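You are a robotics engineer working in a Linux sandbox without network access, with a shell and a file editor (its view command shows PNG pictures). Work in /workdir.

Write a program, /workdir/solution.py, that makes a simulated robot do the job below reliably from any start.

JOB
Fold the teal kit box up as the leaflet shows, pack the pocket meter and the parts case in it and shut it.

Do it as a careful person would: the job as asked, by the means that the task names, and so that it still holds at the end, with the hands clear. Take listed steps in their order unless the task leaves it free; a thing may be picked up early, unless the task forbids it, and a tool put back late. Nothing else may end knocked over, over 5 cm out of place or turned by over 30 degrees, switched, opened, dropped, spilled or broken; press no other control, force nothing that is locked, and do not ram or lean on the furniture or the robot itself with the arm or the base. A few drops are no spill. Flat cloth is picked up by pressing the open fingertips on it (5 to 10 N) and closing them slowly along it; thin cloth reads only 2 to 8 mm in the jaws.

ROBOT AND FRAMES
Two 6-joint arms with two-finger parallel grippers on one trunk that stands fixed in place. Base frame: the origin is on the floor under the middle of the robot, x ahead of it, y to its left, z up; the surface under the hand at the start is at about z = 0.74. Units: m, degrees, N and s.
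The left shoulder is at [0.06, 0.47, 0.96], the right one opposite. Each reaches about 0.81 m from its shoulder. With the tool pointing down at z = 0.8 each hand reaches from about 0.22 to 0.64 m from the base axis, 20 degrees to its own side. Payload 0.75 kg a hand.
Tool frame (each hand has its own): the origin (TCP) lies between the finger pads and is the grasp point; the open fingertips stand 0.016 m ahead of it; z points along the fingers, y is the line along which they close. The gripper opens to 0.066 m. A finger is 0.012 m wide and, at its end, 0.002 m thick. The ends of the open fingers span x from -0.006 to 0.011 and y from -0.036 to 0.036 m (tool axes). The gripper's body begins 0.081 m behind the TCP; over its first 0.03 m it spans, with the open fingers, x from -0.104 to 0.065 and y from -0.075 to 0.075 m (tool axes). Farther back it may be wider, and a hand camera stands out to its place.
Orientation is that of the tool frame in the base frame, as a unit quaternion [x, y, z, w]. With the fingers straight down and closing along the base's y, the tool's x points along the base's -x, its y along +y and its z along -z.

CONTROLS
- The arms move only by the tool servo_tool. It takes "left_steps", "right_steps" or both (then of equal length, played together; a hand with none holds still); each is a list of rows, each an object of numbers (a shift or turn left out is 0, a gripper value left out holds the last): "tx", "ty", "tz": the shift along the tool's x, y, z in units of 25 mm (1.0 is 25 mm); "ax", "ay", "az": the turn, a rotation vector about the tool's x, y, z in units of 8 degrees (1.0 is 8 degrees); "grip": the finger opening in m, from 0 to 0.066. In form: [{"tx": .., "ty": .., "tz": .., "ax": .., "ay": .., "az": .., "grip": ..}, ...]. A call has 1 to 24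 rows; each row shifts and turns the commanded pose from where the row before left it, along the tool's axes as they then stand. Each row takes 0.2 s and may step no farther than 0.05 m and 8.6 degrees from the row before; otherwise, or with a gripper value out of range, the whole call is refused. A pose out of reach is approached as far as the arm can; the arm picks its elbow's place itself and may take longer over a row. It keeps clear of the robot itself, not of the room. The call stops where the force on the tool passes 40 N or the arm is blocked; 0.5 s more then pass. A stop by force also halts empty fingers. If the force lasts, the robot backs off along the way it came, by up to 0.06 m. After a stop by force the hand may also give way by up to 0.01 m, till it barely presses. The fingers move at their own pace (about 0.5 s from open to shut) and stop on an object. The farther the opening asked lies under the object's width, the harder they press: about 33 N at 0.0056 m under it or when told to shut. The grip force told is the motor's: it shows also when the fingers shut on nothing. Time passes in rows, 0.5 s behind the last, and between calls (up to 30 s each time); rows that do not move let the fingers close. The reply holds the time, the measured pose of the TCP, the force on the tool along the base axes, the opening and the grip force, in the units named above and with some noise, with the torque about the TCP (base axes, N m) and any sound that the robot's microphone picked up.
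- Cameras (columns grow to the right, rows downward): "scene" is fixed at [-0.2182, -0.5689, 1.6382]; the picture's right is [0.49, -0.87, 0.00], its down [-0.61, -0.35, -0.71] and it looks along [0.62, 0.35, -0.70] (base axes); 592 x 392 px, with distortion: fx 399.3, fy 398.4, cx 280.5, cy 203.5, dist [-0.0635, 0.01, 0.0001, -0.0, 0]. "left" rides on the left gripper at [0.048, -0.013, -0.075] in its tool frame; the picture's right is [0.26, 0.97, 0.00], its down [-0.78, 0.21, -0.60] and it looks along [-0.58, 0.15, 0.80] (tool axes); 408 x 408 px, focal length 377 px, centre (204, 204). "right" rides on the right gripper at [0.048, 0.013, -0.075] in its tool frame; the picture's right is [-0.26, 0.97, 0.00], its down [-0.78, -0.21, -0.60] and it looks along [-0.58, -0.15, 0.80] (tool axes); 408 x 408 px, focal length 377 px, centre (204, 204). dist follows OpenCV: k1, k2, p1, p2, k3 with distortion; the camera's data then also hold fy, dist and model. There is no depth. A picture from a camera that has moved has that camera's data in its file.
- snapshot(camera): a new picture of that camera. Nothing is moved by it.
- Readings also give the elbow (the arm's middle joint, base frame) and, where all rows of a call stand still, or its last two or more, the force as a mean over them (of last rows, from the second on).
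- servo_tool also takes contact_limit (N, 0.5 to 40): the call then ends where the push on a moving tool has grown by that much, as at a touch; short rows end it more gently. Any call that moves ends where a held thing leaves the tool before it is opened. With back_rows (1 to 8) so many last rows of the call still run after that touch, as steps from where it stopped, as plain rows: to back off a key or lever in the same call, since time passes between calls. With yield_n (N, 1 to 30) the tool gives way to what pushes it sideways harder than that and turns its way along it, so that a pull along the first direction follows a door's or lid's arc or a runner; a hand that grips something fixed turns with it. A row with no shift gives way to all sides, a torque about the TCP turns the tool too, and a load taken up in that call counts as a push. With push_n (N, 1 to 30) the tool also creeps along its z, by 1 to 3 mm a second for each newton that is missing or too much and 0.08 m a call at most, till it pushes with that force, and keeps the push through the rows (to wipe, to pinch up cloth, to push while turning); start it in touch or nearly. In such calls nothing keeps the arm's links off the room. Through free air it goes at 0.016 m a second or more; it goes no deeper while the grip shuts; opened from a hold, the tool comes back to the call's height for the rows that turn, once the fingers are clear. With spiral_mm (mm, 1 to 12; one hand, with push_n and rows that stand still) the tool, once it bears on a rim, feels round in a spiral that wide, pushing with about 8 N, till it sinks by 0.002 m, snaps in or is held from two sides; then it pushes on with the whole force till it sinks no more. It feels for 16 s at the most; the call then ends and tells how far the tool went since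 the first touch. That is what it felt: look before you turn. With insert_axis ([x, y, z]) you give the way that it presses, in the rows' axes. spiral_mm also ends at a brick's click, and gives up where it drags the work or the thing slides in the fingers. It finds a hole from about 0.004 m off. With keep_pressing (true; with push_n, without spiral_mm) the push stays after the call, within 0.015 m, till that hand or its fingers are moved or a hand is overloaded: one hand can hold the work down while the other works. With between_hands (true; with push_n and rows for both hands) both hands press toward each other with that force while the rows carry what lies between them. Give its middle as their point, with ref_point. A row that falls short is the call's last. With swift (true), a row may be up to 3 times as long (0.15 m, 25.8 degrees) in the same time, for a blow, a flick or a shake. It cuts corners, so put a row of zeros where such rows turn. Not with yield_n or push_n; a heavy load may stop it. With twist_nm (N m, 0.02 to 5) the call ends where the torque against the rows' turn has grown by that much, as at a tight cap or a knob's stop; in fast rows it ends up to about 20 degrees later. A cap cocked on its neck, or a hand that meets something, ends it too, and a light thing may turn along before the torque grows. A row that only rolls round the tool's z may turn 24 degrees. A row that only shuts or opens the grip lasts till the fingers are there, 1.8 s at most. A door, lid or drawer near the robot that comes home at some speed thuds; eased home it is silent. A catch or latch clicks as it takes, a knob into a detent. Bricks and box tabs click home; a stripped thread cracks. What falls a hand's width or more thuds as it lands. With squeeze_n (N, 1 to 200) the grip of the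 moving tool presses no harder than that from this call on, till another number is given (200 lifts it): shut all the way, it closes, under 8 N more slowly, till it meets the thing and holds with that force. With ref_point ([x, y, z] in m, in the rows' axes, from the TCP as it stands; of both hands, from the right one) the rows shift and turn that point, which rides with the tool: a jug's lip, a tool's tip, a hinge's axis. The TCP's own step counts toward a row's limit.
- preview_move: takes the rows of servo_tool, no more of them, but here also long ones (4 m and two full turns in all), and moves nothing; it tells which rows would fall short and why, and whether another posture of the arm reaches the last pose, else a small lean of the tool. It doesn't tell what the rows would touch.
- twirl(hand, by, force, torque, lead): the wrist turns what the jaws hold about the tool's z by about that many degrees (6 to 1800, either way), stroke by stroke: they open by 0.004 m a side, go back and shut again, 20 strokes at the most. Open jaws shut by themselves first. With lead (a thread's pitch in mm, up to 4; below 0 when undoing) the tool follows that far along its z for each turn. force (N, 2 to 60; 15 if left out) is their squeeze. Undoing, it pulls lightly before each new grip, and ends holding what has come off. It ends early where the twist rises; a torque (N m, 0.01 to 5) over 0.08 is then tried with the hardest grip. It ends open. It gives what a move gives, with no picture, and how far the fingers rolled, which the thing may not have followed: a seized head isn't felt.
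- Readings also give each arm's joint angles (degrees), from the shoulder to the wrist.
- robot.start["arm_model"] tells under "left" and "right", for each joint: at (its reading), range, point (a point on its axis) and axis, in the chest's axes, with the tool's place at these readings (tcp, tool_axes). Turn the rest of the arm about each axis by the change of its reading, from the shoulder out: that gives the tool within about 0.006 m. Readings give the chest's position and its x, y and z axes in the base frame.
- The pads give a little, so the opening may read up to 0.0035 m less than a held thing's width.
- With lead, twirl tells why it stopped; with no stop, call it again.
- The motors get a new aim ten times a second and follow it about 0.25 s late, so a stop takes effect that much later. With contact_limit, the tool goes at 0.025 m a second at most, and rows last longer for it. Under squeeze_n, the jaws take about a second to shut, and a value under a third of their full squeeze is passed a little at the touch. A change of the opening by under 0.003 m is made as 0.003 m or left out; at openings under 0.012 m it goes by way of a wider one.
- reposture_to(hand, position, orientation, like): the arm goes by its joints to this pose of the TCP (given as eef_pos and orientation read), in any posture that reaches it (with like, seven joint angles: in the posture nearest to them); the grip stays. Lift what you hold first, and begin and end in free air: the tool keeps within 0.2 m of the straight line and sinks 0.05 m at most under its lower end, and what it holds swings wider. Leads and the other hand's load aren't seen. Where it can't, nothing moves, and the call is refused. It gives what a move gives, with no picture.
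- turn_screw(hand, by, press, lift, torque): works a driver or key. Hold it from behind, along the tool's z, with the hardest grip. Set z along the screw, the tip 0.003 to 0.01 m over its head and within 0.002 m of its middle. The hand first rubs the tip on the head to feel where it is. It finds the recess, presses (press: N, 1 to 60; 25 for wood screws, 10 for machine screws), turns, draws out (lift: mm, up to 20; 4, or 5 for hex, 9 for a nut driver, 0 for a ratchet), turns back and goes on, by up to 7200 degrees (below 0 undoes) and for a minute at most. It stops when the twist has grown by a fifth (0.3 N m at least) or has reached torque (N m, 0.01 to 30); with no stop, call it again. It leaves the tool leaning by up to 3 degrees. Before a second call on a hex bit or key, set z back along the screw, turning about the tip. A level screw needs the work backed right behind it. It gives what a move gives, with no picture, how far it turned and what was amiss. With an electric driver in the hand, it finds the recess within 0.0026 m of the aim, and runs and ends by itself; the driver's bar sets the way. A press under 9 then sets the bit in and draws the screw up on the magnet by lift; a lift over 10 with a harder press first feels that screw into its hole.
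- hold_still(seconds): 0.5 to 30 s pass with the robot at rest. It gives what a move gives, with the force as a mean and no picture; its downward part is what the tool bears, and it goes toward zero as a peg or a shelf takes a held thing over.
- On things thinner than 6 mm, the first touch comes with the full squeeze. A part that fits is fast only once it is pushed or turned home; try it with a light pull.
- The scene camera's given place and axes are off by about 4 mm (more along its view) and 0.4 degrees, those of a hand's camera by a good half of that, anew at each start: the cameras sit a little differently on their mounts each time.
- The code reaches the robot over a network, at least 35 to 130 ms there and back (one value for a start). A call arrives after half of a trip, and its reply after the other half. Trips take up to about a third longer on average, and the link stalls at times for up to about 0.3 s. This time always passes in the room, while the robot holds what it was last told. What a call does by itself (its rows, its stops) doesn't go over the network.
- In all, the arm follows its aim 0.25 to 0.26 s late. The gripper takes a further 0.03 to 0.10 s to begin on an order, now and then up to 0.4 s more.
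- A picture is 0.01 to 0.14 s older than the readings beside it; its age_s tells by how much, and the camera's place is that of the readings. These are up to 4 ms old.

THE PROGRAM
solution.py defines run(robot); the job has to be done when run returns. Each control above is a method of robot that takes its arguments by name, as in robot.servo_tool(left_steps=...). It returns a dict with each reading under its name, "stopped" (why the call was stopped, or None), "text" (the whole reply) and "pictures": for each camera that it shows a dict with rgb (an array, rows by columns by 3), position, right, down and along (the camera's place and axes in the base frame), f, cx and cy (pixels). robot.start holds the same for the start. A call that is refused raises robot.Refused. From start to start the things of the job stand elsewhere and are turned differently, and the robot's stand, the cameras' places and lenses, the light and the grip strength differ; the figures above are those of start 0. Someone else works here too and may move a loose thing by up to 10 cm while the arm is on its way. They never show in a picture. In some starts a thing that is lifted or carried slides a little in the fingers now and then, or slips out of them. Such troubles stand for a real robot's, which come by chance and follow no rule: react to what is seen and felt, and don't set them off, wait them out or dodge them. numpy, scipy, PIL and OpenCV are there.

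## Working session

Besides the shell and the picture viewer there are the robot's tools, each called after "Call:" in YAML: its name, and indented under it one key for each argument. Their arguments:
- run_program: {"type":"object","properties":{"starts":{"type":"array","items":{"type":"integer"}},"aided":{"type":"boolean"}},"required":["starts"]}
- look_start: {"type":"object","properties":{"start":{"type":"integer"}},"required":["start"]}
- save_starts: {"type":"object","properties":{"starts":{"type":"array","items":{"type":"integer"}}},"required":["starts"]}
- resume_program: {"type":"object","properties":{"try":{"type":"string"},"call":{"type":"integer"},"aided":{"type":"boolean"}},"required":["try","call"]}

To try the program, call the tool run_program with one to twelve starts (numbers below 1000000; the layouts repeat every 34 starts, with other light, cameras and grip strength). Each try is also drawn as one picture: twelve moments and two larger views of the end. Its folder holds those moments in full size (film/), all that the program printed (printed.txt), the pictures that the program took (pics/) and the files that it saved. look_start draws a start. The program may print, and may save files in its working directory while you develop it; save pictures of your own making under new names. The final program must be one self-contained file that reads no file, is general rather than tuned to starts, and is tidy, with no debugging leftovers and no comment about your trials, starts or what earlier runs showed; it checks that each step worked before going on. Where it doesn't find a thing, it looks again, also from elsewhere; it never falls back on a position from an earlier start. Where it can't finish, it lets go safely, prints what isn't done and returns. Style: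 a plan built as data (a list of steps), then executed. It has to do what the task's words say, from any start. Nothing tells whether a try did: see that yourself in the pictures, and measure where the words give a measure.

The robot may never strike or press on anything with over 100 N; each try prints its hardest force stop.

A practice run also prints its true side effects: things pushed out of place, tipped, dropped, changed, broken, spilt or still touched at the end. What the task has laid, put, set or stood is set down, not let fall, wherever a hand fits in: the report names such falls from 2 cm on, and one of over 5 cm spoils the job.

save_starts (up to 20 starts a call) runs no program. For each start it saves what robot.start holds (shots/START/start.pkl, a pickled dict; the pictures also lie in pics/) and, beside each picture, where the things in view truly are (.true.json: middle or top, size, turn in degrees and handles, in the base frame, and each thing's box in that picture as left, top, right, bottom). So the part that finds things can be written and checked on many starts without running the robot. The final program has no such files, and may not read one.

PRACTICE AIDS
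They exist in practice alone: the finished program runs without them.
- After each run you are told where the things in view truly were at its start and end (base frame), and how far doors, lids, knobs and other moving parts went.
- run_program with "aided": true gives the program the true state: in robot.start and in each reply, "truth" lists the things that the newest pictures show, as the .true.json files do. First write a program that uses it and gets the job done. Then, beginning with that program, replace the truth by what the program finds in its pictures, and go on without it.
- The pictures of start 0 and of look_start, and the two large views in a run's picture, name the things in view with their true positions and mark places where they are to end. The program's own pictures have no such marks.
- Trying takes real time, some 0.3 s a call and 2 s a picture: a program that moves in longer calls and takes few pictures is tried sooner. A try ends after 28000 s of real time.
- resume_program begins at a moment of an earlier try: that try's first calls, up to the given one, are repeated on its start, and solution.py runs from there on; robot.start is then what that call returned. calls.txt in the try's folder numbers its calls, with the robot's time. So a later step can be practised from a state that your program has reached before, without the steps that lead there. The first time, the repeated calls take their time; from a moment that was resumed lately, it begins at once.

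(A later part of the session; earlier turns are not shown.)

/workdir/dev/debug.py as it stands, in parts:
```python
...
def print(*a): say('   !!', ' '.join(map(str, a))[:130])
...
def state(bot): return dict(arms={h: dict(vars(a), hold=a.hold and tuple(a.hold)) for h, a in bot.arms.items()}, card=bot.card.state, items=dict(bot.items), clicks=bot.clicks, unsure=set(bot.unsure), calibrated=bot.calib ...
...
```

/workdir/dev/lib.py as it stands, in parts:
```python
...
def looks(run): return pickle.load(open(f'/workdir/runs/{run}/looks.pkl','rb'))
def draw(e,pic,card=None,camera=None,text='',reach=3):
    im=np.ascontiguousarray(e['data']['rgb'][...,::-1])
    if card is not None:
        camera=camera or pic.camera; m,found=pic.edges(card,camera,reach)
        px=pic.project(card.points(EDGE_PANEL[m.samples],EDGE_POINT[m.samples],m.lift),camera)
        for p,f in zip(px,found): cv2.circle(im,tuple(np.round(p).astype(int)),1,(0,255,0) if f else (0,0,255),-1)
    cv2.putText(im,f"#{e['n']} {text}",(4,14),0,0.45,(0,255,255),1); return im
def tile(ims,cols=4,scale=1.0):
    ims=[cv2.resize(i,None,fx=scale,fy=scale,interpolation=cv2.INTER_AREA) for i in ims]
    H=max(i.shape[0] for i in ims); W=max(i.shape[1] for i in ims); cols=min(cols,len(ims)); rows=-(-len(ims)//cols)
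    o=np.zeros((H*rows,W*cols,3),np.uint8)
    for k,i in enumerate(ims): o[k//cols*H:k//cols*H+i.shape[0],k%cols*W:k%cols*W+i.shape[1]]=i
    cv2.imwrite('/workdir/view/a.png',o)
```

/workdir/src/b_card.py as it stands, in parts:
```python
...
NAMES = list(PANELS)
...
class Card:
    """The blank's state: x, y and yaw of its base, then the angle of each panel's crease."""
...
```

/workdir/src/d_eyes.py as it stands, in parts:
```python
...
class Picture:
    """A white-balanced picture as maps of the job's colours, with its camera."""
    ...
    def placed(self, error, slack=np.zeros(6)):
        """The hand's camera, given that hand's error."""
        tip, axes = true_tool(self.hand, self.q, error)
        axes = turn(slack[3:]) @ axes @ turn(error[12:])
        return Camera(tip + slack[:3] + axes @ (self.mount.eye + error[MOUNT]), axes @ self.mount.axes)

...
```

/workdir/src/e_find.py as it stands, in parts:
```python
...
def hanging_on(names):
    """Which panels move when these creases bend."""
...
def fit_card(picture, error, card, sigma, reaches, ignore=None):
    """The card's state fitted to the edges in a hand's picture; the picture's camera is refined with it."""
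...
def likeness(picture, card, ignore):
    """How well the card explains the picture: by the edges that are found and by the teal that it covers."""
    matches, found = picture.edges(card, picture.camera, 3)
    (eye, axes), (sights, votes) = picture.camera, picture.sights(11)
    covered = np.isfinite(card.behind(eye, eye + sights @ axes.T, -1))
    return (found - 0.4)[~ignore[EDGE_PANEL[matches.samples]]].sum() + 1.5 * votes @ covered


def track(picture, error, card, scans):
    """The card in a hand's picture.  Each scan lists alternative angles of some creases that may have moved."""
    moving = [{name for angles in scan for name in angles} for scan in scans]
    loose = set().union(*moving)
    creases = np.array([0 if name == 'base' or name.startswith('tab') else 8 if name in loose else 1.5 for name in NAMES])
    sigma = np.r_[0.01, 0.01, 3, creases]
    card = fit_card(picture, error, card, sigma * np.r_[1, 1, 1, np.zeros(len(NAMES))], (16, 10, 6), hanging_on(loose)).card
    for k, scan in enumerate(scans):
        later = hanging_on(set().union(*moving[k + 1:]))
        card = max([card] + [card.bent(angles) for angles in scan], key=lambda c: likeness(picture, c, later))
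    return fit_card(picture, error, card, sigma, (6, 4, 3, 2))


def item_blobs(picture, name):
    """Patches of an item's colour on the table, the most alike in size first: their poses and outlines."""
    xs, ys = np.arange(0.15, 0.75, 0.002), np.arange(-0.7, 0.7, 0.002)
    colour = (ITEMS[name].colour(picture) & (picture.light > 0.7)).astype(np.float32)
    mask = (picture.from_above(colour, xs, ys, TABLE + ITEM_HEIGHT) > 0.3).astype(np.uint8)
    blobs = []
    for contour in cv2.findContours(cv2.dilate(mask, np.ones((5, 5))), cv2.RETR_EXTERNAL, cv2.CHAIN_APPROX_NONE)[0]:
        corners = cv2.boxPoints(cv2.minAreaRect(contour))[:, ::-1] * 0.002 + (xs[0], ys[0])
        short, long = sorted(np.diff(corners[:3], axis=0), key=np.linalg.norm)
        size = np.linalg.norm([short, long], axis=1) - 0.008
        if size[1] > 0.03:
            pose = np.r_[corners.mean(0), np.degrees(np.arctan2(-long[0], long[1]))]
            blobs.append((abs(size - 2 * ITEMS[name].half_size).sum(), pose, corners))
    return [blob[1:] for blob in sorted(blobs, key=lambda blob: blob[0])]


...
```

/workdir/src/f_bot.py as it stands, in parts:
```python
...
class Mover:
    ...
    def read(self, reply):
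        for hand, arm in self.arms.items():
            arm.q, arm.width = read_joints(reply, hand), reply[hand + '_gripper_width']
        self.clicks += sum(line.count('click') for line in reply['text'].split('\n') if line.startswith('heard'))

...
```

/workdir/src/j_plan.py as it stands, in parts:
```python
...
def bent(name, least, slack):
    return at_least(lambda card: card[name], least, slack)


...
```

```bash
cd /workdir; sed -n '/^28 #/,/^   poor/p' runs/056_start3/verb.txt | cut -c1-260;  sed -n '/^28 #/,$p' runs/056_start2/verb.txt | cut -c1-260
```

```text
28 #356 969s shut the lid
#357 973s home/fly r tip [-41.8 -355.6 179.6] err [1.0 -2.1 -0.4] F [10 5 2] w65.6 q [25 -11 127 5 55 -14] | [ 0.382  0.023 -2.   ] fw=90 wt=80 iw=99 bw=9 lid=6 fl=81 fwg=85 ffe=90 nwg=88 nbe=89
#358 976s press_on/fly l tip [-1.6 76.7 130.0] err [-1.6 -2.0 3.5] F [-9 7 3] w0.0 q [-38 22 100 -36 46 76] | [ 0.382  0.023 -2.   ] fw=90 wt=80 iw=99 lid=6 fl=81 fs=89 fwg=85 ffe=90 fbe=88 ns=89 nwg=88 nbe=89
#359 978s press_on/move l tip [-2.3 80.4 63.9] err [-2.3 1.7 -1.6] F [4 -1 6] w0.0 q [-38 29 103 -43 39 85] | [ 0.382  0.023 -2.   ] fw=90 wt=80 iw=99 bw=9 lid=6 fl=81 fs=89 ffe=90 fbe=88 ns=89 nwg=88 nbe=89
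#360 979s press_on/move l tip [-5.1 83.9 51.9] err [-5.1 5.2 -3.6] F [-1 1 20] w0.0 q [-38 30 103 -42 38 86] | [ 0.382  0.023 -2.   ] fw=90 wt=80 iw=99 bw=9 lid=6 fl=81 fs=89 ffe=90 fbe=88 ns=89 nwg=88 nbe=89
#361 981s view/fly r tip [-120.4 -172.7 287.4] err [3.1 -2.1 1.2] F [-8 -10 -7] w65.6 q [49 -0 95 18 80 29] | [ 0.382  0.023 -2.   ] fw=90 wt=80 iw=99 bw=9 fl=81 fs=89 ffe=90 fbe=88 ns=89 nwg=88 nbe=89
   look #362 203/210 1.1s pose [386 21] -1.8 err [3.8 -1.5] 0.2 fw=90 wt=79 iw=95/99 bw=7 lid=7/6 fl=78/81 fs=90/89 fwg=86? ffe=91? fbe=88 ns=88 nwg=88 nfe=92? nbe=89
   act #362
#363 987s approach/fly r tip [-2.5 -349.8 104.7] err [-2.5 2.5 -2.0] F [3 -0 6] w0.0 q [-3 12 132 64 53 49] | [ 0.382  0.023 -2.   ] fw=90 wt=80 iw=99 bw=9 lid=6 fl=81 fs=89 fwg=85 fbe=88 ns=89 nwg=88 nbe=89
#364 989s approach/move r tip [-2.5 -331.0 6.8] err [-2.5 1.3 0.1] F [-8 -1 8] w0.0 q [1 32 131 82 46 26] | [ 0.382  0.023 -2.   ] fw=90 wt=80 iw=99 bw=9 lid=6 fl=81 fs=89 fwg=85 fbe=88 ns=89 nwg=88 nbe=89
#367 1002s act/shut_lid r tip [7.0 8.4 78.8] err [7.0 -3.4 9.2] F [-12 -26 21] w0.0 q [48 38 91 70 26 90] | [0.388 0.028 0.   ] fw=91 wt=81 iw=98 bw=91 lid=74 fl=95 fs=89 fwg=87 fbe=105 ns=89 nwg=88 nbe=105
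#367 1002s act/shut_lid l tip [0.7 89.1 51.2] err [0.4 10.3 -4.3] F [-1 5 12] w0.0 q [-37 30 103 -41 38 86] | [0.388 0.028 0.   ] fw=91 wt=81 iw=98 bw=91 lid=74 fl=95 fs=89 fwg=87 fbe=105 ns=89 nwg=88 nbe=105
#368 1004s act/shut_lid l tip [2.9 120.9 101.1] err [2.9 0.9 1.1] F [13 -8 -7] w0.0 q [-33 22 107 -41 43 86] | [0.388 0.029 0.   ] fw=90 wt=81 iw=98 bw=91 lid=74 fl=94 fs=89 fwg=87 fbe=105 ns=89 nwg=88 nbe=105
#369 1005s act/shut_lid r tip [8.0 37.4 79.0] err [8.0 3.9 22.7] F [-10 -19 23] w0.0 q [50 42 85 67 25 94] | [0.39  0.058 0.   ] fw=89 wt=82 iw=98 bw=91 lid=74 fl=91 fs=89 fwg=87 fbe=100 ns=89 nwg=88 nbe=100
#371 1018s shut_lid/rise r tip [0.5 33.7 158.1] err [0.5 0.2 1.8] F [1 1 -7] w0.0 q [50 33 83 47 32 117] | [0.389 0.06  0.   ] fw=90 wt=82 iw=98 bw=75 lid=57 fl=81 fs=89 fwg=85 fbe=88 ns=89 nwg=88 nbe=90
#372 1023s home/fly r tip [-43.3 -353.0 180.4] err [1.1 0.1 0.4] F [11 7 -2] w66.0 q [26 -11 127 4 54 -13] | [0.389 0.06  0.   ] fw=90 wt=82 iw=98 bw=50 lid=44 fl=81 fs=89 fwg=85 fbe=88 ns=89 nwg=88 nbe=90
#373 1024s press_on/fly l tip [1.2 78.5 126.2] err [1.2 -0.1 -0.3] F [-12 10 1] w0.0 q [-38 22 100 -35 46 75] | [0.389 0.06  0.   ] fw=90 wt=82 iw=98 bw=50 lid=44 fl=81 fs=89 fwg=85 fbe=88 ns=89 nwg=88 nbe=90
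#374 1025s press_on/move l tip [0.9 79.0 65.0] err [0.9 0.3 -0.5] F [3 -2 5] w0.0 q [-38 29 102 -42 39 84] | [0.389 0.06  0.   ] fw=90 wt=82 iw=98 bw=50 lid=44 fl=81 fs=89 fwg=85 fbe=88 ns=89 nwg=88 nbe=90
#375 1026s press_on/move l tip [-8.7 87.9 36.7] err [-8.7 9.3 -18.8] F [3 -2 5] w0.0 q [-38 32 103 -42 38 86] | [0.389 0.06  0.   ] fw=90 wt=82 iw=98 bw=50 lid=44 fl=81 fs=89 fwg=85 fbe=88 ns=89 nwg=88 nbe=90
#376 1029s view/fly r tip [-123.4 -169.5 288.7] err [0.1 1.1 2.5] F [-8 -10 -6] w66.0 q [50 -0 95 18 80 30] | [0.389 0.06  0.   ] fw=90 wt=82 iw=98 bw=50 lid=44 fl=81 fs=89 fwg=85 fbe=88 ns=89 nwg=88 nbe=90
   look #377 118/158 1.1s pose [395 45] 0.1 err [5.5 -15.3] 0.1 fw=90 wt=79/82 iw=95/98 bw=70/50 lid=26/44 fl=92/81 fs=90/89 fwg=90/85 ffe=91? fbe=88 ns=87 nwg=90/88 nfe=92? nbe=89
#378 1032s release/rise l tip [-7.0 55.5 135.6] err [-0.9 0.0 0.1] F [-1 1 -9] w0.0 q [-38 21 100 -35 47 75] | [0.389 0.06  0.   ] fw=90 wt=82 iw=98 bw=50 lid=44 fl=81 fs=89 fwg=85 fbe=88 ns=89 nwg=88 nbe=90
#379 1034s home/fly r tip [-66.7 -372.9 180.9] err [-1.7 1.6 0.9] F [11 7 1] w66.0 q [26 -11 127 4 54 -13] | [0.389 0.06  0.   ] fw=90 wt=82 iw=98 bw=50 lid=44 fl=81 fs=89 fwg=85 fbe=88 ns=89 nwg=88 nbe=90
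#381 1041s press_on/fly l tip [1.8 79.5 128.5] err [1.8 0.9 2.0] F [11 -9 -5] w0.0 q [-34 20 104 -37 45 -101] | [0.389 0.06  0.   ] fw=90 wt=82 iw=98 bw=50 lid=44 fl=81 fs=89 fwg=85 fbe=88 ns=89 nwg=88 nbe=90
#382 1042s press_on/move l tip [-0.0 78.6 65.7] err [-0.0 -0.1 0.2] F [4 -1 5] w0.0 q [-34 28 106 -44 38 -91] | [0.389 0.06  0.   ] fw=90 wt=82 iw=98 bw=50 lid=44 fl=81 fs=89 fwg=85 fbe=88 ns=89 nwg=88 nbe=90
#383 1044s press_on/move l tip [-4.9 83.3 50.4] err [-4.9 4.7 -5.1] F [4 -2 17] w0.0 q [-34 29 107 -45 37 -90] | [0.389 0.06  0.   ] fw=90 wt=82 iw=97 bw=50 lid=44 fl=81 fs=89 fwg=85 fbe=88 ns=89 nwg=88 nbe=90
   act #383
#384 1046s approach/fly r tip [-3.6 -190.9 283.6] err [-3.6 -1.1 -2.3] F [-12 -7 -4] w0.0 q [28 2 103 47 56 -74] | [0.389 0.06  0.   ] fw=89 wt=84 iw=95 bw=50 lid=44 fl=81 fs=89 fwg=85 fbe=88 ns=89 nwg=88 nbe=90
#385 1049s approach/move r tip [0.1 -171.8 183.1] err [0.1 -2.1 -2.8] F [3 1 6] w0.0 q [31 12 110 58 43 -90] | [0.389 0.06  0.   ] fw=89 wt=84 iw=95 bw=50 lid=44 fl=81 fs=89 fwg=85 fbe=88 ns=89 nwg=88 nbe=90
#387 1058s act/shut_lid r tip [-0.0 10.8 66.5] err [-0.0 -1.0 -3.0] F [-11 -14 9] w0.0 q [50 44 82 60 29 -80] | [0.394 0.155 0.   ] fw=89 wt=84 iw=95 bw=65 lid=59 fl=81 fs=89 fwg=85 fbe=89 ns=89 nwg=88 nbe=90
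#387 1058s act/shut_lid l tip [-4.6 87.4 45.4] err [-4.6 8.7 -10.1] F [0 2 5] w0.0 q [-34 29 107 -43 37 -90] | [0.394 0.155 0.   ] fw=89 wt=84 iw=95 bw=65 lid=59 fl=81 fs=89 fwg=85 fbe=89 ns=89 nwg=88 nbe=90
#388 1060s act/shut_lid l tip [-0.5 118.1 97.6] err [-0.5 -1.9 -2.4] F [13 -9 -8] w0.0 q [-30 20 110 -42 43 -91] | [0.395 0.25  0.   ] fw=89 wt=84 iw=95 bw=57 lid=37 fl=70 fs=89 fwg=85 fbe=88 ns=89 nwg=88 nbe=90
#389 1062s act/shut_lid r tip [-2.8 27.6 41.8] err [-2.8 -5.9 -14.4] F [-10 -14 6] w0.0 q [51 49 77 57 29 -77] | [0.395 0.25  0.   ] fw=89 wt=84 iw=95 bw=57 lid=37 fl=70 fs=89 fwg=85 fbe=88 ns=89 nwg=88 nbe=90
#391 1074s shut_lid/rise r tip [4.2 32.2 159.0] err [4.2 -1.3 2.7] F [-2 -1 -8] w0.0 q [51 38 73 43 37 -58] | [0.395 0.25  0.   ] fw=89 wt=84 iw=95 bw=57 lid=37 fl=70 fs=89 fwg=85 fbe=88 ns=89 nwg=88 nbe=90
#392 1078s home/fly r tip [-62.7 -375.5 180.5] err [2.4 -0.9 0.5] F [11 4 -1] w66.0 q [25 -11 127 4 54 -14] | [0.395 0.25  0.   ] fw=89 wt=84 iw=95 bw=57 lid=37 fl=70 fs=89 fwg=85 fbe=88 ns=89 nwg=88 nbe=90
#393 1079s press_on/fly l tip [0.3 80.1 123.8] err [0.3 1.5 -2.7] F [-14 9 -1] w0.0 q [-34 20 104 -38 45 -101] | [0.395 0.231 0.   ] fw=89 wt=84 iw=95 bw=47 lid=32 fl=70 fs=89 fwg=85 fbe=88 ns=89 nwg=88 nbe=90
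#394 1081s press_on/move l tip [0.2 80.7 65.7] err [0.2 2.1 0.2] F [5 -1 6] w0.0 q [-34 27 107 -44 38 -92] | [0.395 0.228 1.   ] fw=89 wt=84 iw=95 bw=49 lid=37 fl=70 fs=89 fwg=85 fbe=88 ns=89 nwg=88 nbe=90
#395 1082s press_on/move l tip [-9.5 87.6 38.2] err [-9.5 9.0 -17.3] F [4 -2 5] w0.0 q [-35 30 107 -44 37 -90] | [0.395 0.228 1.   ] fw=89 wt=84 iw=95 bw=49 lid=37 fl=70 fs=89 fwg=85 fbe=88 ns=89 nwg=88 nbe=90
#396 1084s view/fly r tip [-122.3 -169.1 285.5] err [1.4 -2.1 -1.8] F [-9 -9 -7] w66.0 q [45 -1 99 27 71 37] | [0.395 0.228 1.   ] fw=89 wt=84 iw=95 bw=49 lid=37 fl=70 fs=89 fwg=85 fbe=88 ns=89 nwg=88 nbe=90
   poor track #397 29/133 1.4s
28 #375 1021s shut the lid
#376 1024s home/fly r tip [-58.0 -348.7 178.9] err [-2.5 -1.5 -1.1] F [11 4 1] w66.0 q [26 -12 128 1 55 -14] | [0.373 0.015 1.   ] fw=90 wt=81 iw=98 lid=7 fl=80 fwg=88 nwg=88 nfe=90
#377 1027s press_on/fly l tip [0.4 79.5 124.9] err [0.4 0.9 -1.6] F [-8 8 3] w0.0 q [-39 20 104 -40 41 72] | [0.373 0.015 1.   ] fw=90 wt=81 iw=98 bw=8 lid=7 fl=80 fs=89 fbe=89 ns=89 nwg=88 nfe=90 nbe=88
#378 1028s press_on/move l tip [-1.9 80.4 63.8] err [-1.9 1.7 -1.7] F [2 -1 6] w0.0 q [-39 27 106 -49 34 83] | [0.373 0.015 1.   ] fw=90 wt=81 iw=98 bw=8 lid=7 fl=80 fs=89 fbe=89 ns=89 nwg=88 nfe=90 nbe=88
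#379 1030s press_on/move l tip [-2.8 83.3 52.9] err [-2.8 4.6 -2.6] F [2 0 22] w0.0 q [-39 28 106 -49 33 83] | [0.373 0.015 1.   ] fw=90 wt=81 iw=98 bw=8 lid=7 fl=80 fs=89 fbe=89 ns=89 nwg=88 nfe=90 nbe=88
#380 1032s view/fly r tip [-123.5 -164.2 286.3] err [0.8 1.7 -1.6] F [-9 -8 -6] w66.0 q [45 -6 105 24 72 34] | [0.373 0.015 1.   ] fw=90 wt=81 iw=98 bw=8 lid=7 fl=80 fs=89 fbe=89 ns=89 nwg=88 nfe=90 nbe=88
   look #381 208/224 1.2s pose [375 22] 1.5 err [1.6 6.9] 0.5 fw=89/90 wt=79/81 iw=95/98 bw=6/8 lid=10/7 fl=78/80 fs=91/89 fwg=89 ffe=89? fbe=89 ns=88 nwg=87 nfe=92? nbe=88
   act #381
#382 1037s approach/fly r tip [0.1 -350.9 110.6] err [0.1 1.6 1.0] F [4 -1 5] w0.0 q [-3 14 129 57 57 50] | [0.373 0.015 1.   ] fw=90 wt=81 iw=98 bw=8 lid=7 fl=80 fs=89 fwg=88 fbe=89 ns=89 nwg=88 nbe=88
#383 1039s approach/move r tip [1.3 -331.6 10.2] err [1.3 0.9 0.6] F [-9 -1 8] w0.0 q [1 32 128 72 48 30] | [0.373 0.015 1.   ] fw=90 wt=81 iw=98 bw=8 lid=7 fl=80 fs=89 fwg=88 fbe=89 ns=89 nwg=88 nbe=88
#386 1052s act/shut_lid r tip [5.7 8.1 78.0] err [5.7 -3.8 8.4] F [-11 -23 18] w0.0 q [48 37 93 67 29 87] | [0.375 0.016 2.   ] fw=90 wt=82 iw=98 bw=91 lid=74 fl=96 fs=89 fwg=87 fbe=100 ns=89 nwg=88 nbe=100
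#386 1052s act/shut_lid l tip [-0.6 82.3 52.4] err [-1.7 7.0 -3.1] F [-0 4 12] w0.0 q [-39 28 106 -48 33 83] | [0.375 0.016 2.   ] fw=90 wt=82 iw=98 bw=91 lid=74 fl=96 fs=89 fwg=87 fbe=100 ns=89 nwg=88 nbe=100
#387 1053s act/shut_lid l tip [-1.0 119.6 100.7] err [-1.0 -0.4 0.7] F [10 -9 -6] w0.0 q [-34 19 112 -46 39 83] | [0.375 0.018 2.   ] fw=90 wt=82 iw=97 bw=91 lid=75 fl=95 fs=89 fwg=87 fbe=101 ns=89 nwg=88 nbe=101
#388 1055s act/shut_lid r tip [8.7 35.8 78.2] err [8.7 2.3 21.9] F [-11 -17 22] w0.0 q [51 41 87 64 27 91] | [0.378 0.044 2.   ] fw=89 wt=82 iw=97 bw=91 lid=75 fl=94 fs=89 fwg=87 fbe=98 ns=89 nwg=88 nbe=98
#390 1067s shut_lid/rise r tip [-0.9 32.9 153.9] err [-0.9 -0.6 -2.3] F [-0 -2 -7] w0.0 q [51 32 85 46 34 113] | [0.377 0.047 2.   ] fw=90 wt=82 iw=97 bw=76 lid=58 fl=81 fs=89 fwg=87 fbe=89 ns=89 nwg=88 nbe=90
#391 1072s home/fly r tip [-53.1 -350.5 178.4] err [0.4 0.2 -1.6] F [11 6 -1] w66.0 q [26 -11 128 1 55 -14] | [0.377 0.047 2.   ] fw=90 wt=82 iw=97 bw=51 lid=44 fl=81 fs=89 fwg=87 fbe=89 ns=89 nwg=88 nbe=90
#392 1073s press_on/fly l tip [-1.6 79.6 125.1] err [-1.6 0.9 -1.4] F [-11 9 1] w0.0 q [-38 20 104 -41 42 73] | [0.377 0.047 2.   ] fw=90 wt=82 iw=97 bw=51 lid=44 fl=81 fs=89 fwg=87 fbe=89 ns=89 nwg=88 nbe=90
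#393 1074s press_on/move l tip [-0.6 79.6 66.0] err [-0.6 0.9 0.5] F [2 -1 5] w0.0 q [-38 27 106 -48 35 82] | [0.377 0.047 2.   ] fw=90 wt=82 iw=97 bw=51 lid=44 fl=81 fs=89 fwg=87 fbe=89 ns=89 nwg=88 nbe=90
#394 1075s press_on/move l tip [-7.7 89.3 37.9] err [-7.7 10.6 -17.6] F [2 -2 6] w0.0 q [-38 29 108 -49 33 85] | [0.377 0.047 2.   ] fw=90 wt=82 iw=97 bw=51 lid=44 fl=81 fs=89 fwg=87 fbe=89 ns=89 nwg=88 nbe=90
#395 1077s view/fly r tip [-125.1 -168.7 286.2] err [-0.7 -2.7 -1.7] F [-8 -8 -6] w66.0 q [45 -6 105 23 72 35] | [0.377 0.047 2.   ] fw=90 wt=82 iw=97 bw=51 lid=44 fl=81 fs=89 fwg=87 fbe=89 ns=89 nwg=88 nbe=90
   poor track #396 65/137 1.2s
   poor track #397 85/182 1.1s
#398 1082s view/fly r tip [-88.0 -251.2 298.9] err [-2.5 0.6 -0.0] F [-9 -6 -6] w66.0 q [28 -3 100 26 92 -8] | [0.377 0.047 2.   ] fw=90 wt=82 iw=97 bw=51 lid=44 fl=81 fs=89 fwg=87 fbe=89 ns=89 nwg=88 nbe=90
   poor track #399 35/132 0.8s
   look #400 111/142 1.4s pose [382 50] 0.8 err [4.7 3.5] -1.2 fw=89 wt=79/82 iw=95/97 bw=54/51 lid=44 fl=86/81 fs=91/89 fwg=90/87 ffe=89? fbe=89 ns=87/89 nwg=90/88 nfe=92/90 nbe=88/90
#401 1087s release/rise l tip [-6.9 50.2 137.6] err [1.4 -0.0 2.1] F [1 -0 -10] w0.0 q [-38 19 103 -39 43 71] | [0.377 0.047 2.   ] fw=90 wt=82 iw=97 bw=51 lid=44 fl=81 fs=89 fwg=87 fbe=89 ns=89 nwg=88 nfe=90 nbe=90
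#402 1090s home/fly r tip [-54.9 -378.0 180.7] err [1.9 1.7 0.7] F [11 5 1] w66.0 q [26 -11 128 1 55 -14] | [0.377 0.047 2.   ] fw=90 wt=82 iw=97 bw=51 lid=44 fl=81 fs=89 fwg=87 fbe=89 ns=89 nwg=88 nfe=90 nbe=90
#404 1096s press_on/fly l tip [-0.8 79.1 124.1] err [-0.8 0.5 -2.4] F [7 -6 -2] w0.0 q [-34 18 108 -43 43 -101] | [0.377 0.047 2.   ] fw=90 wt=82 iw=97 bw=51 lid=44 fl=81 fs=89 fwg=87 fbe=89 ns=89 nwg=88 nfe=90 nbe=90
#405 1097s press_on/move l tip [0.2 78.9 66.9] err [0.2 0.2 1.4] F [2 -1 6] w0.0 q [-34 25 110 -51 36 -90] | [0.377 0.047 2.   ] fw=90 wt=82 iw=97 bw=51 lid=44 fl=81 fs=89 fwg=87 fbe=89 ns=89 nwg=88 nfe=90 nbe=90
#406 1098s press_on/move l tip [-3.9 83.2 52.9] err [-3.9 4.5 -2.6] F [-2 4 25] w0.0 q [-34 26 111 -52 34 -88] | [0.377 0.047 2.   ] fw=91 wt=82 iw=97 bw=51 lid=44 fl=81 fs=89 fwg=87 fbe=89 ns=89 nwg=88 nfe=90 nbe=90
   act #406
#407 1101s approach/fly r tip [2.0 -197.0 271.3] err [2.0 -0.8 0.5] F [-11 -7 -3] w0.0 q [29 2 106 45 55 -78] | [0.377 0.047 2.   ] fw=90 wt=82 iw=97 bw=51 lid=44 fl=81 fs=89 fwg=87 fbe=89 ns=89 nwg=88 nfe=91 nbe=90
#408 1103s approach/move r tip [-2.8 -175.4 170.5] err [-2.8 0.7 -0.2] F [4 -0 5] w0.0 q [32 12 114 57 43 -94] | [0.377 0.047 2.   ] fw=90 wt=82 iw=97 bw=51 lid=44 fl=81 fs=89 fwg=87 fbe=89 ns=89 nwg=88 nfe=91 nbe=90
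#410 1112s act/shut_lid r tip [-1.7 11.7 64.7] err [-1.7 -0.2 -4.9] F [-8 -14 6] w0.0 q [51 43 84 57 28 -81] | [0.387 0.052 5.   ] fw=91 wt=82 iw=97 bw=91 lid=83 fl=96 fs=89 fwg=88 fbe=93 ns=89 nwg=88 nfe=91 nbe=93
#410 1112s act/shut_lid l tip [1.2 88.0 53.1] err [1.2 9.3 -2.4] F [-5 8 13] w0.0 q [-33 26 111 -50 34 -89] | [0.387 0.052 5.   ] fw=91 wt=82 iw=97 bw=91 lid=83 fl=96 fs=89 fwg=88 fbe=93 ns=89 nwg=88 nfe=91 nbe=93
#411 1113s act/shut_lid l tip [-1.3 122.0 99.8] err [-1.3 2.0 -0.2] F [10 -7 -7] w0.0 q [-29 17 115 -48 41 -90] | [0.387 0.051 5.   ] fw=90 wt=82 iw=97 bw=90 lid=84 fl=94 fs=89 fwg=88 fbe=90 ns=89 nwg=88 nfe=90 nbe=91
#412 1115s act/shut_lid r tip [-1.7 33.0 51.4] err [-1.7 -0.5 -4.9] F [-9 -11 9] w0.0 q [53 47 78 55 28 -78] | [0.387 0.053 5.   ] fw=90 wt=82 iw=97 bw=90 lid=92 fl=88 fs=89 fwg=88 fbe=90 ns=90 nwg=88 nfe=90 nbe=91
#414 1127s shut_lid/rise r tip [-1.8 34.5 159.2] err [-1.8 1.0 3.0] F [-1 -1 -8] w0.0 q [53 37 75 40 36 -59] | [0.387 0.053 5.   ] fw=90 wt=82 iw=97 bw=90 lid=92 fl=88 fs=90 fwg=88 fbe=90 ns=90 nwg=88 nfe=90 nbe=91
#415 1131s home/fly r tip [-59.2 -380.1 181.2] err [-2.3 -0.4 1.2] F [11 6 -1] w66.0 q [26 -12 128 1 55 -13] | [0.387 0.053 5.   ] fw=90 wt=82 iw=97 bw=90 lid=92 fl=88 fs=90 fwg=88 fbe=90 ns=90 nwg=88 nfe=90 nbe=91
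#416 1132s press_on/fly l tip [-0.3 78.5 125.9] err [-0.3 -0.2 -0.6] F [-11 9 0] w0.0 q [-34 18 107 -43 43 -100] | [0.387 0.053 5.   ] fw=90 wt=82 iw=97 bw=90 lid=92 fl=88 fs=90 fwg=88 fbe=90 ns=90 nwg=88 nfe=90 nbe=91
#417 1134s press_on/move l tip [0.4 78.4 65.2] err [0.4 -0.3 -0.3] F [1 -1 6] w0.0 q [-34 25 110 -51 35 -90] | [0.387 0.053 5.   ] fw=90 wt=82 iw=97 bw=90 lid=92 fl=88 fs=90 fwg=88 fbe=90 ns=90 nwg=88 nfe=90 nbe=91
#418 1135s press_on/move l tip [-2.5 80.4 54.6] err [-2.5 1.7 -0.9] F [-0 1 22] w0.0 q [-34 26 111 -52 34 -87] | [0.387 0.053 5.   ] fw=90 wt=88 iw=92 bw=87 lid=92 fl=88 fs=90 fwg=88 fbe=89 ns=90 nwg=88 nfe=90 nbe=89
#419 1137s view/fly r tip [-122.8 -167.4 287.6] err [1.5 -1.5 -0.3] F [-9 -9 -6] w66.0 q [48 -2 100 23 71 38] | [0.387 0.053 5.   ] fw=90 wt=91 iw=89 bw=87 lid=92 fl=88 fs=89 fwg=88 fbe=89 ns=90 nwg=88 nfe=90 nbe=89
   look #420 158/168 1.2s pose [388 62] 5.1 err [1.3 8.9] 0.1 fw=91 wt=79/91 iw=95/89 bw=88 lid=92 fl=90/88 fs=91/89 fwg=90/88 ffe=89? fbe=89 ns=87/90 nwg=90/88 nfe=92? nbe=88/89
   !! The box is folded, packed and shut.
#421 1140s release/rise l tip [-0.0 67.0 138.2] err [1.7 -0.6 2.7] F [2 -1 -8] w0.0 q [-34 17 107 -41 44 -103] | [0.387 0.053 5.   ] fw=89 wt=90 iw=89 bw=87 lid=91 fl=88 fs=89 fwg=88 fbe=89 ns=90 nwg=88 nbe=89
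#422 1144s home/fly l tip [-33.0 272.8 181.3] err [1.2 0.6 1.3] F [10 -7 -2] w66.0 q [-23 -11 127 -9 56 18] | [0.387 0.053 5.   ] fw=89 wt=90 iw=89 bw=87 lid=91 fl=88 nwg=88 nbe=89
#423 1147s home/fly r tip [-91.9 -382.0 180.8] err [1.2 3.1 0.8] F [11 5 2] w66.0 q [27 -11 128 1 55 -13] | [0.387 0.053 5.   ] fw=89 wt=90 iw=89 lid=91 fl=88 ns=90 nwg=88
end #423 1147s real 1437s cpu 83s
```

```bash
cd /workdir; cat dev/t_track.py dev/lib.py; python3 dev/t_track.py 056_start4:251,262,272 056_start2:278,289,314
```

```text
exec(open('/workdir/dev/lib.py').read())
ims=[]
for arg in sys.argv[1:]:
    run,ns=arg.split(':')
    for e in looks(run):
        if e['kind']=='track' and str(e['n']) in ns.split(','):
            pic=Picture(e['data'],e['hand'],e['q']); pic.camera=pic.placed(e['error']); s=track(pic,e['error'],Card(e['card']),e['scans'])
            t=' '.join('%s=%.0f/%.0f'%(''.join(w[0] for w in n.split()),s.card[n],a) for n,a in e['angles'].items() if abs(a-s.card[n])>2)
            print(run,e['n'],s.found.sum(),s.shown.sum(),t); ims.append(draw(e,pic,s.card,text=t))
tile(ims,3 if len(ims)<7 else 4,1.1 if len(ims)<7 else 0.85)
import sys,pickle,glob,os,time
exec(''.join(open(f).read() for f in sorted(glob.glob('/workdir/src/[a-j]_*.py'))))
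np.set_printoptions(precision=3,suppress=True,linewidth=200)
def looks(run): return pickle.load(open(f'/workdir/runs/{run}/looks.pkl','rb'))
def draw(e,pic,card=None,camera=None,text='',reach=3):
    im=np.ascontiguousarray(e['data']['rgb'][...,::-1])
    if card is not None:
        camera=camera or pic.camera; m,found=pic.edges(card,camera,reach)
        px=pic.project(card.points(EDGE_PANEL[m.samples],EDGE_POINT[m.samples],m.lift),camera)
        for p,f in zip(px,found): cv2.circle(im,tuple(np.round(p).astype(int)),1,(0,255,0) if f else (0,0,255),-1)
    cv2.putText(im,f"#{e['n']} {text}",(4,14),0,0.45,(0,255,255),1); return im
def tile(ims,cols=4,scale=1.0):
    ims=[cv2.resize(i,None,fx=scale,fy=scale,interpolation=cv2.INTER_AREA) for i in ims]
    H=max(i.shape[0] for i in ims); W=max(i.shape[1] for i in ims); cols=min(cols,len(ims)); rows=-(-len(ims)//cols)
    o=np.zeros((H*rows,W*cols,3),np.uint8)
    for k,i in enumerate(ims): o[k//cols*H:k//cols*H+i.shape[0],k%cols*W:k%cols*W+i.shape[1]]=i
    cv2.imwrite('/workdir/view/a.png',o)
056_start4 251 109 151 fw=50/90 wt=0/80 iw=0/99
056_start4 262 120 120 iw=95/98
056_start4 272 181 218 fw=50/89 wt=0/89 iw=0/90 nfe=92/90
056_start2 278 98 148 fw=50/90 wt=0/80 iw=0/99 nfe=92/90 nbe=90/86
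056_start2 289 113 115 fw=87/90 iw=95/98 nfe=92/90 nbe=90/86
056_start2 314 59 109 fw=86/90 wt=78/81 iw=95/98 l=26/10 ns=92/90 nfe=92/90
```

```bash
cd /workdir; python3 - <<'E'
import pickle
for l in pickle.load(open('runs/056_start0/looks.pkl','rb')):
    if l['kind']=='snap' and 310<l['n']<330: print(l['n'], l['truth']['pocket meter']['centre'])
E
sed -n 314,322p runs/056_start0/calls.txt | cut -c1-150
```

```text
312 [0.541, 0.344, 0.748]
316 [0.541, 0.344, 0.748]
318 [0.541, 0.344, 0.748]
325 [0.608, 0.365, 0.748]
327 [0.608, 0.365, 0.748]
314 892.1 s servo_tool
315 894.5 s servo_tool
316 894.6 s snapshot
317 899.3 s servo_tool
318 899.4 s snapshot
319 900.9 s servo_tool
320 902.2 s servo_tool
321 905.8 s servo_tool
322 908.3 s servo_tool
```

View /workdir/view/a.png

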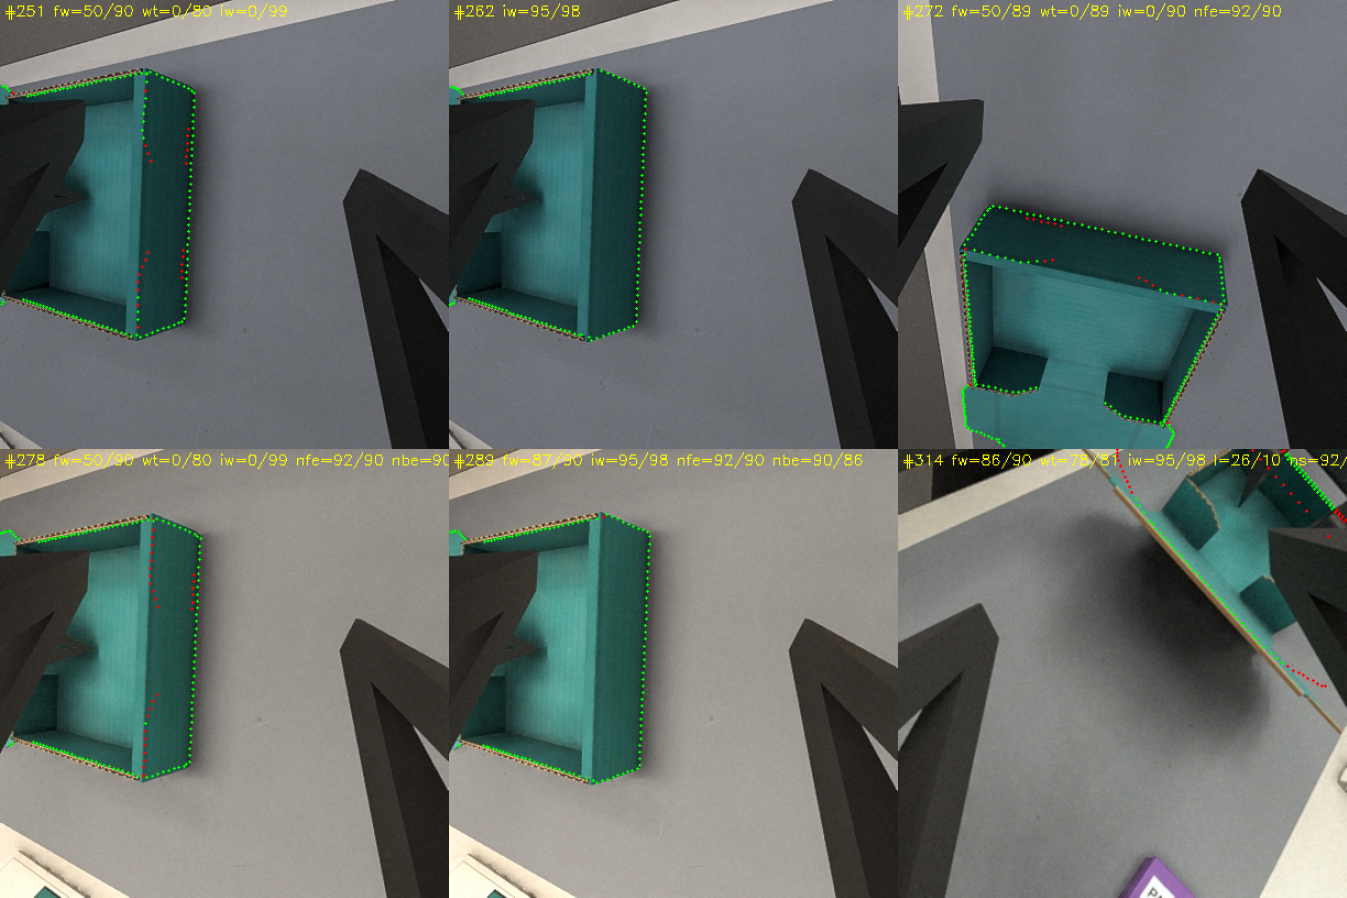

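```bash
cd /workdir; cat > dev/t_all.py <<'E'
exec(open('/workdir/dev/lib.py').read())
ims=[];n=bad=0;t0=time.time();errs=[]
for run in sys.argv[1:]:
    for e in looks(run):
        if e['kind']!='track' or e['box'] is None or not e['scans']: continue
        if np.hypot(*(e['card'][:2]-e['box'][:2]))>0.05: continue
        pic=Picture(e['data'],e['hand'],e['q']); pic.camera=pic.placed(e['error']); s=track(pic,e['error'],Card(e['card']),e['scans'])
        loose={k for sc in e['scans'] for a in sc for k in a}
        d={k:s.card[k]-a for k,a in e['angles'].items() if k in loose}; n+=1
        if 'wall top' in d and 'inner wall' in d: d['wall top']+=d.pop('inner wall')
        errs+=[abs(v) for v in d.values()]
        pe=np.hypot(*(s.card.state[:2]-e['box'][:2]))*1000
        ok=s.found.sum()>max(45,0.62*s.shown.sum())
        if max(map(abs,d.values()),default=0)>6 or pe>11 or not ok:
            bad+=1
            t=' '.join('%s=%.0f/%.0f'%(''.join(w[0] for w in k.split()),s.card[k],a) for k,a in e['angles'].items() if abs(a-s.card[k])>4 and k in loose)
            print(run,e['n'],e['step'],s.found.sum(),s.shown.sum(),'pos %.0f'%pe,t); ims.append(draw(e,pic,s.card,text=t))
print(n,bad,'%.1fs each'%((time.time()-t0)/n),np.percentile(errs,[50,90,97]))
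if ims: tile(ims[:12],3 if len(ims)<7 else 4,1.1 if len(ims)<7 else 0.85)
E
python3 dev/t_all.py 056_start0 056_start2 056_start3 056_start4
python3 - <<'E'
import re
p='/workdir/src/e_find.py'; s=open(p).read()
a=s.index('def track('); b=s.index('def item_blobs')
s=s[:a]+'''def track(picture, error, card, scans):
    """The card in a hand's picture.  Each scan lists alternative angles of some creases that may have moved."""
    def fit(start, loose, reaches, ignore=None, others=0.0):
        creases = [8 if name in loose else 0 if name == 'base' or name.startswith('tab') else others for name in NAMES]
        return fit_card(picture, error, start, np.r_[0.01, 0.01, 3, creases], reaches, ignore)

    moving = [{name for angles in scan for name in angles} for scan in scans]
    card = fit(card, (), (16, 10, 6), hanging_on(set().union(*moving))).card
    for k, scan in enumerate(scans):
        later = hanging_on(set().union(*moving[k + 1:]))
        likely = sorted((card.bent(angles) for angles in scan), key=lambda c: -likeness(picture, c, later))[:3]
        card = max((fit(c, moving[k], (9, 5, 3), later).card for c in [card] + likely), key=lambda c: likeness(picture, c, later))
    return fit(card, set().union(*moving), (6, 4, 3, 2), others=1.5)


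'''+s[b:]
s=s.replace('(found - 0.4)','(found - 0.5)')
open(p,'w').write(s)
E
python3 dev/t_all.py 056_start0 056_start2 056_start3 056_start4 055_start0 055_start1 055_start9
```

```text
056_start0 112 prise up the near side 130 136 pos 4 nbe=10/0
056_start0 120 raise the near side 168 171 pos 4 nbe=10/-12
056_start0 158 raise the far side 155 161 pos 4 fbe=0/-13
056_start0 286 raise the lid 54 76 pos 5 bw=17/34 l=25/6
056_start2 278 roll the front over the ears 98 148 pos 4 fw=50/90 wt=0/80 iw=0/99
056_start2 314 raise the lid 59 109 pos 4 l=26/10
056_start2 315 raise the lid 13 40 pos 14 bw=60/29 l=0/10
056_start2 317 raise the lid 60 64 pos 4 bw=5/29 l=38/10
056_start2 396 shut the lid 65 137 pos 38 bw=78/51 l=33/44
056_start2 397 shut the lid 0 2 pos 22 bw=90/51 l=70/44
056_start2 399 shut the lid 35 132 pos 51 bw=68/51
056_start2 400 shut the lid 0 4 pos 11 bw=70/51 l=30/44
056_start3 124 prise up the near side 132 136 pos 4 nbe=15/0
056_start3 178 raise the far side 155 162 pos 4 fbe=0/-11
056_start3 295 raise the lid 52 88 pos 5 bw=17/31 l=25/9
056_start3 296 raise the lid 4 5 pos 9 bw=35/31 l=0/9
056_start3 298 raise the lid 57 66 pos 5 bw=4/31 l=38/9
056_start3 377 shut the lid 118 158 pos 16 bw=70/50 l=26/44
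056_start4 159 raise the far side 150 156 pos 3 fbe=1/-13
056_start4 251 roll the front over the ears 109 151 pos 6 fw=50/90 wt=0/80 iw=0/99
056_start4 272 lock the front 181 218 pos 5 fw=50/89 wt=0/89 iw=0/90
107 21 1.1s each [ 0.732 13.586 28.998]
056_start0 112 prise up the near side 130 135 pos 4 nbe=15/0
056_start0 120 raise the near side 168 171 pos 5 nbe=10/-12
056_start0 158 raise the far side 156 161 pos 4 fbe=0/-13
056_start0 286 raise the lid 53 72 pos 5 bw=19/34 l=25/6
056_start2 127 prise up the near side 130 133 pos 6 nbe=15/0
056_start2 314 raise the lid 72 126 pos 5 bw=8/29 l=39/10
056_start2 315 raise the lid 9 38 pos 16 bw=60/29 l=0/10
056_start2 317 raise the lid 60 63 pos 5 bw=5/29 l=38/10
056_start2 396 shut the lid 104 140 pos 5 bw=72/51 l=23/44
056_start2 397 shut the lid 0 2 pos 22 bw=90/51 l=70/44
056_start2 399 shut the lid 59 163 pos 40 bw=92/51 l=12/44
056_start2 400 shut the lid 0 4 pos 11 bw=70/51 l=30/44
056_start3 124 prise up the near side 132 136 pos 4 nbe=10/0
056_start3 178 raise the far side 155 162 pos 4 fbe=0/-11
056_start3 270 roll the front over the ears 104 106 pos 7 wt=59/80 iw=60/99
056_start3 295 raise the lid 52 86 pos 5 bw=17/31 l=25/9
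056_start3 296 raise the lid 4 7 pos 11 l=15/9
056_start3 298 raise the lid 57 66 pos 5 bw=4/31 l=38/9
056_start4 159 raise the far side 149 156 pos 3 fbe=1/-13
056_start4 262 roll the front over the ears 118 119 pos 8 wt=49/81 iw=47/98
056_start4 278 lock the front 181 184 pos 8 wt=61/89 iw=60/90
055_start0 121 raise the near side 163 167 pos 3 nbe=-2/-30
055_start0 167 raise the far side 150 157 pos 3 fbe=0/-13
055_start9 143 prise up the near side 126 133 pos 4 nbe=15/0
055_start9 221 raise the far side 173 179 pos 3 fbe=1/-13
133 25 1.6s each [ 0.696  9.9   27.928]
```

```bash
cd /workdir; python3 dev/t_track.py 056_start2:381,396,420,319 056_start3:377,397
```

```text
056_start2 319 169 182 fw=87/90 iw=95/98
056_start2 381 211 229 iw=95/98 f=78/80 fs=91/89
056_start2 396 104 140 wt=79/82 iw=95/97 bw=72/51 l=23/44 f=93/81 fs=91/89 fw=90/87 nw=90/88 nbe=88/90
056_start2 420 136 146 wt=79/91 iw=95/89 fs=92/89 fw=90/88 ns=87/90 nw=90/88
056_start3 377 145 162 wt=79/82 iw=95/98 bw=53/50 f=87/81 fw=90/85
056_start3 397 29 114 wt=79/84 bw=86/49 l=88/37 f=90/70 fw=90/85
```

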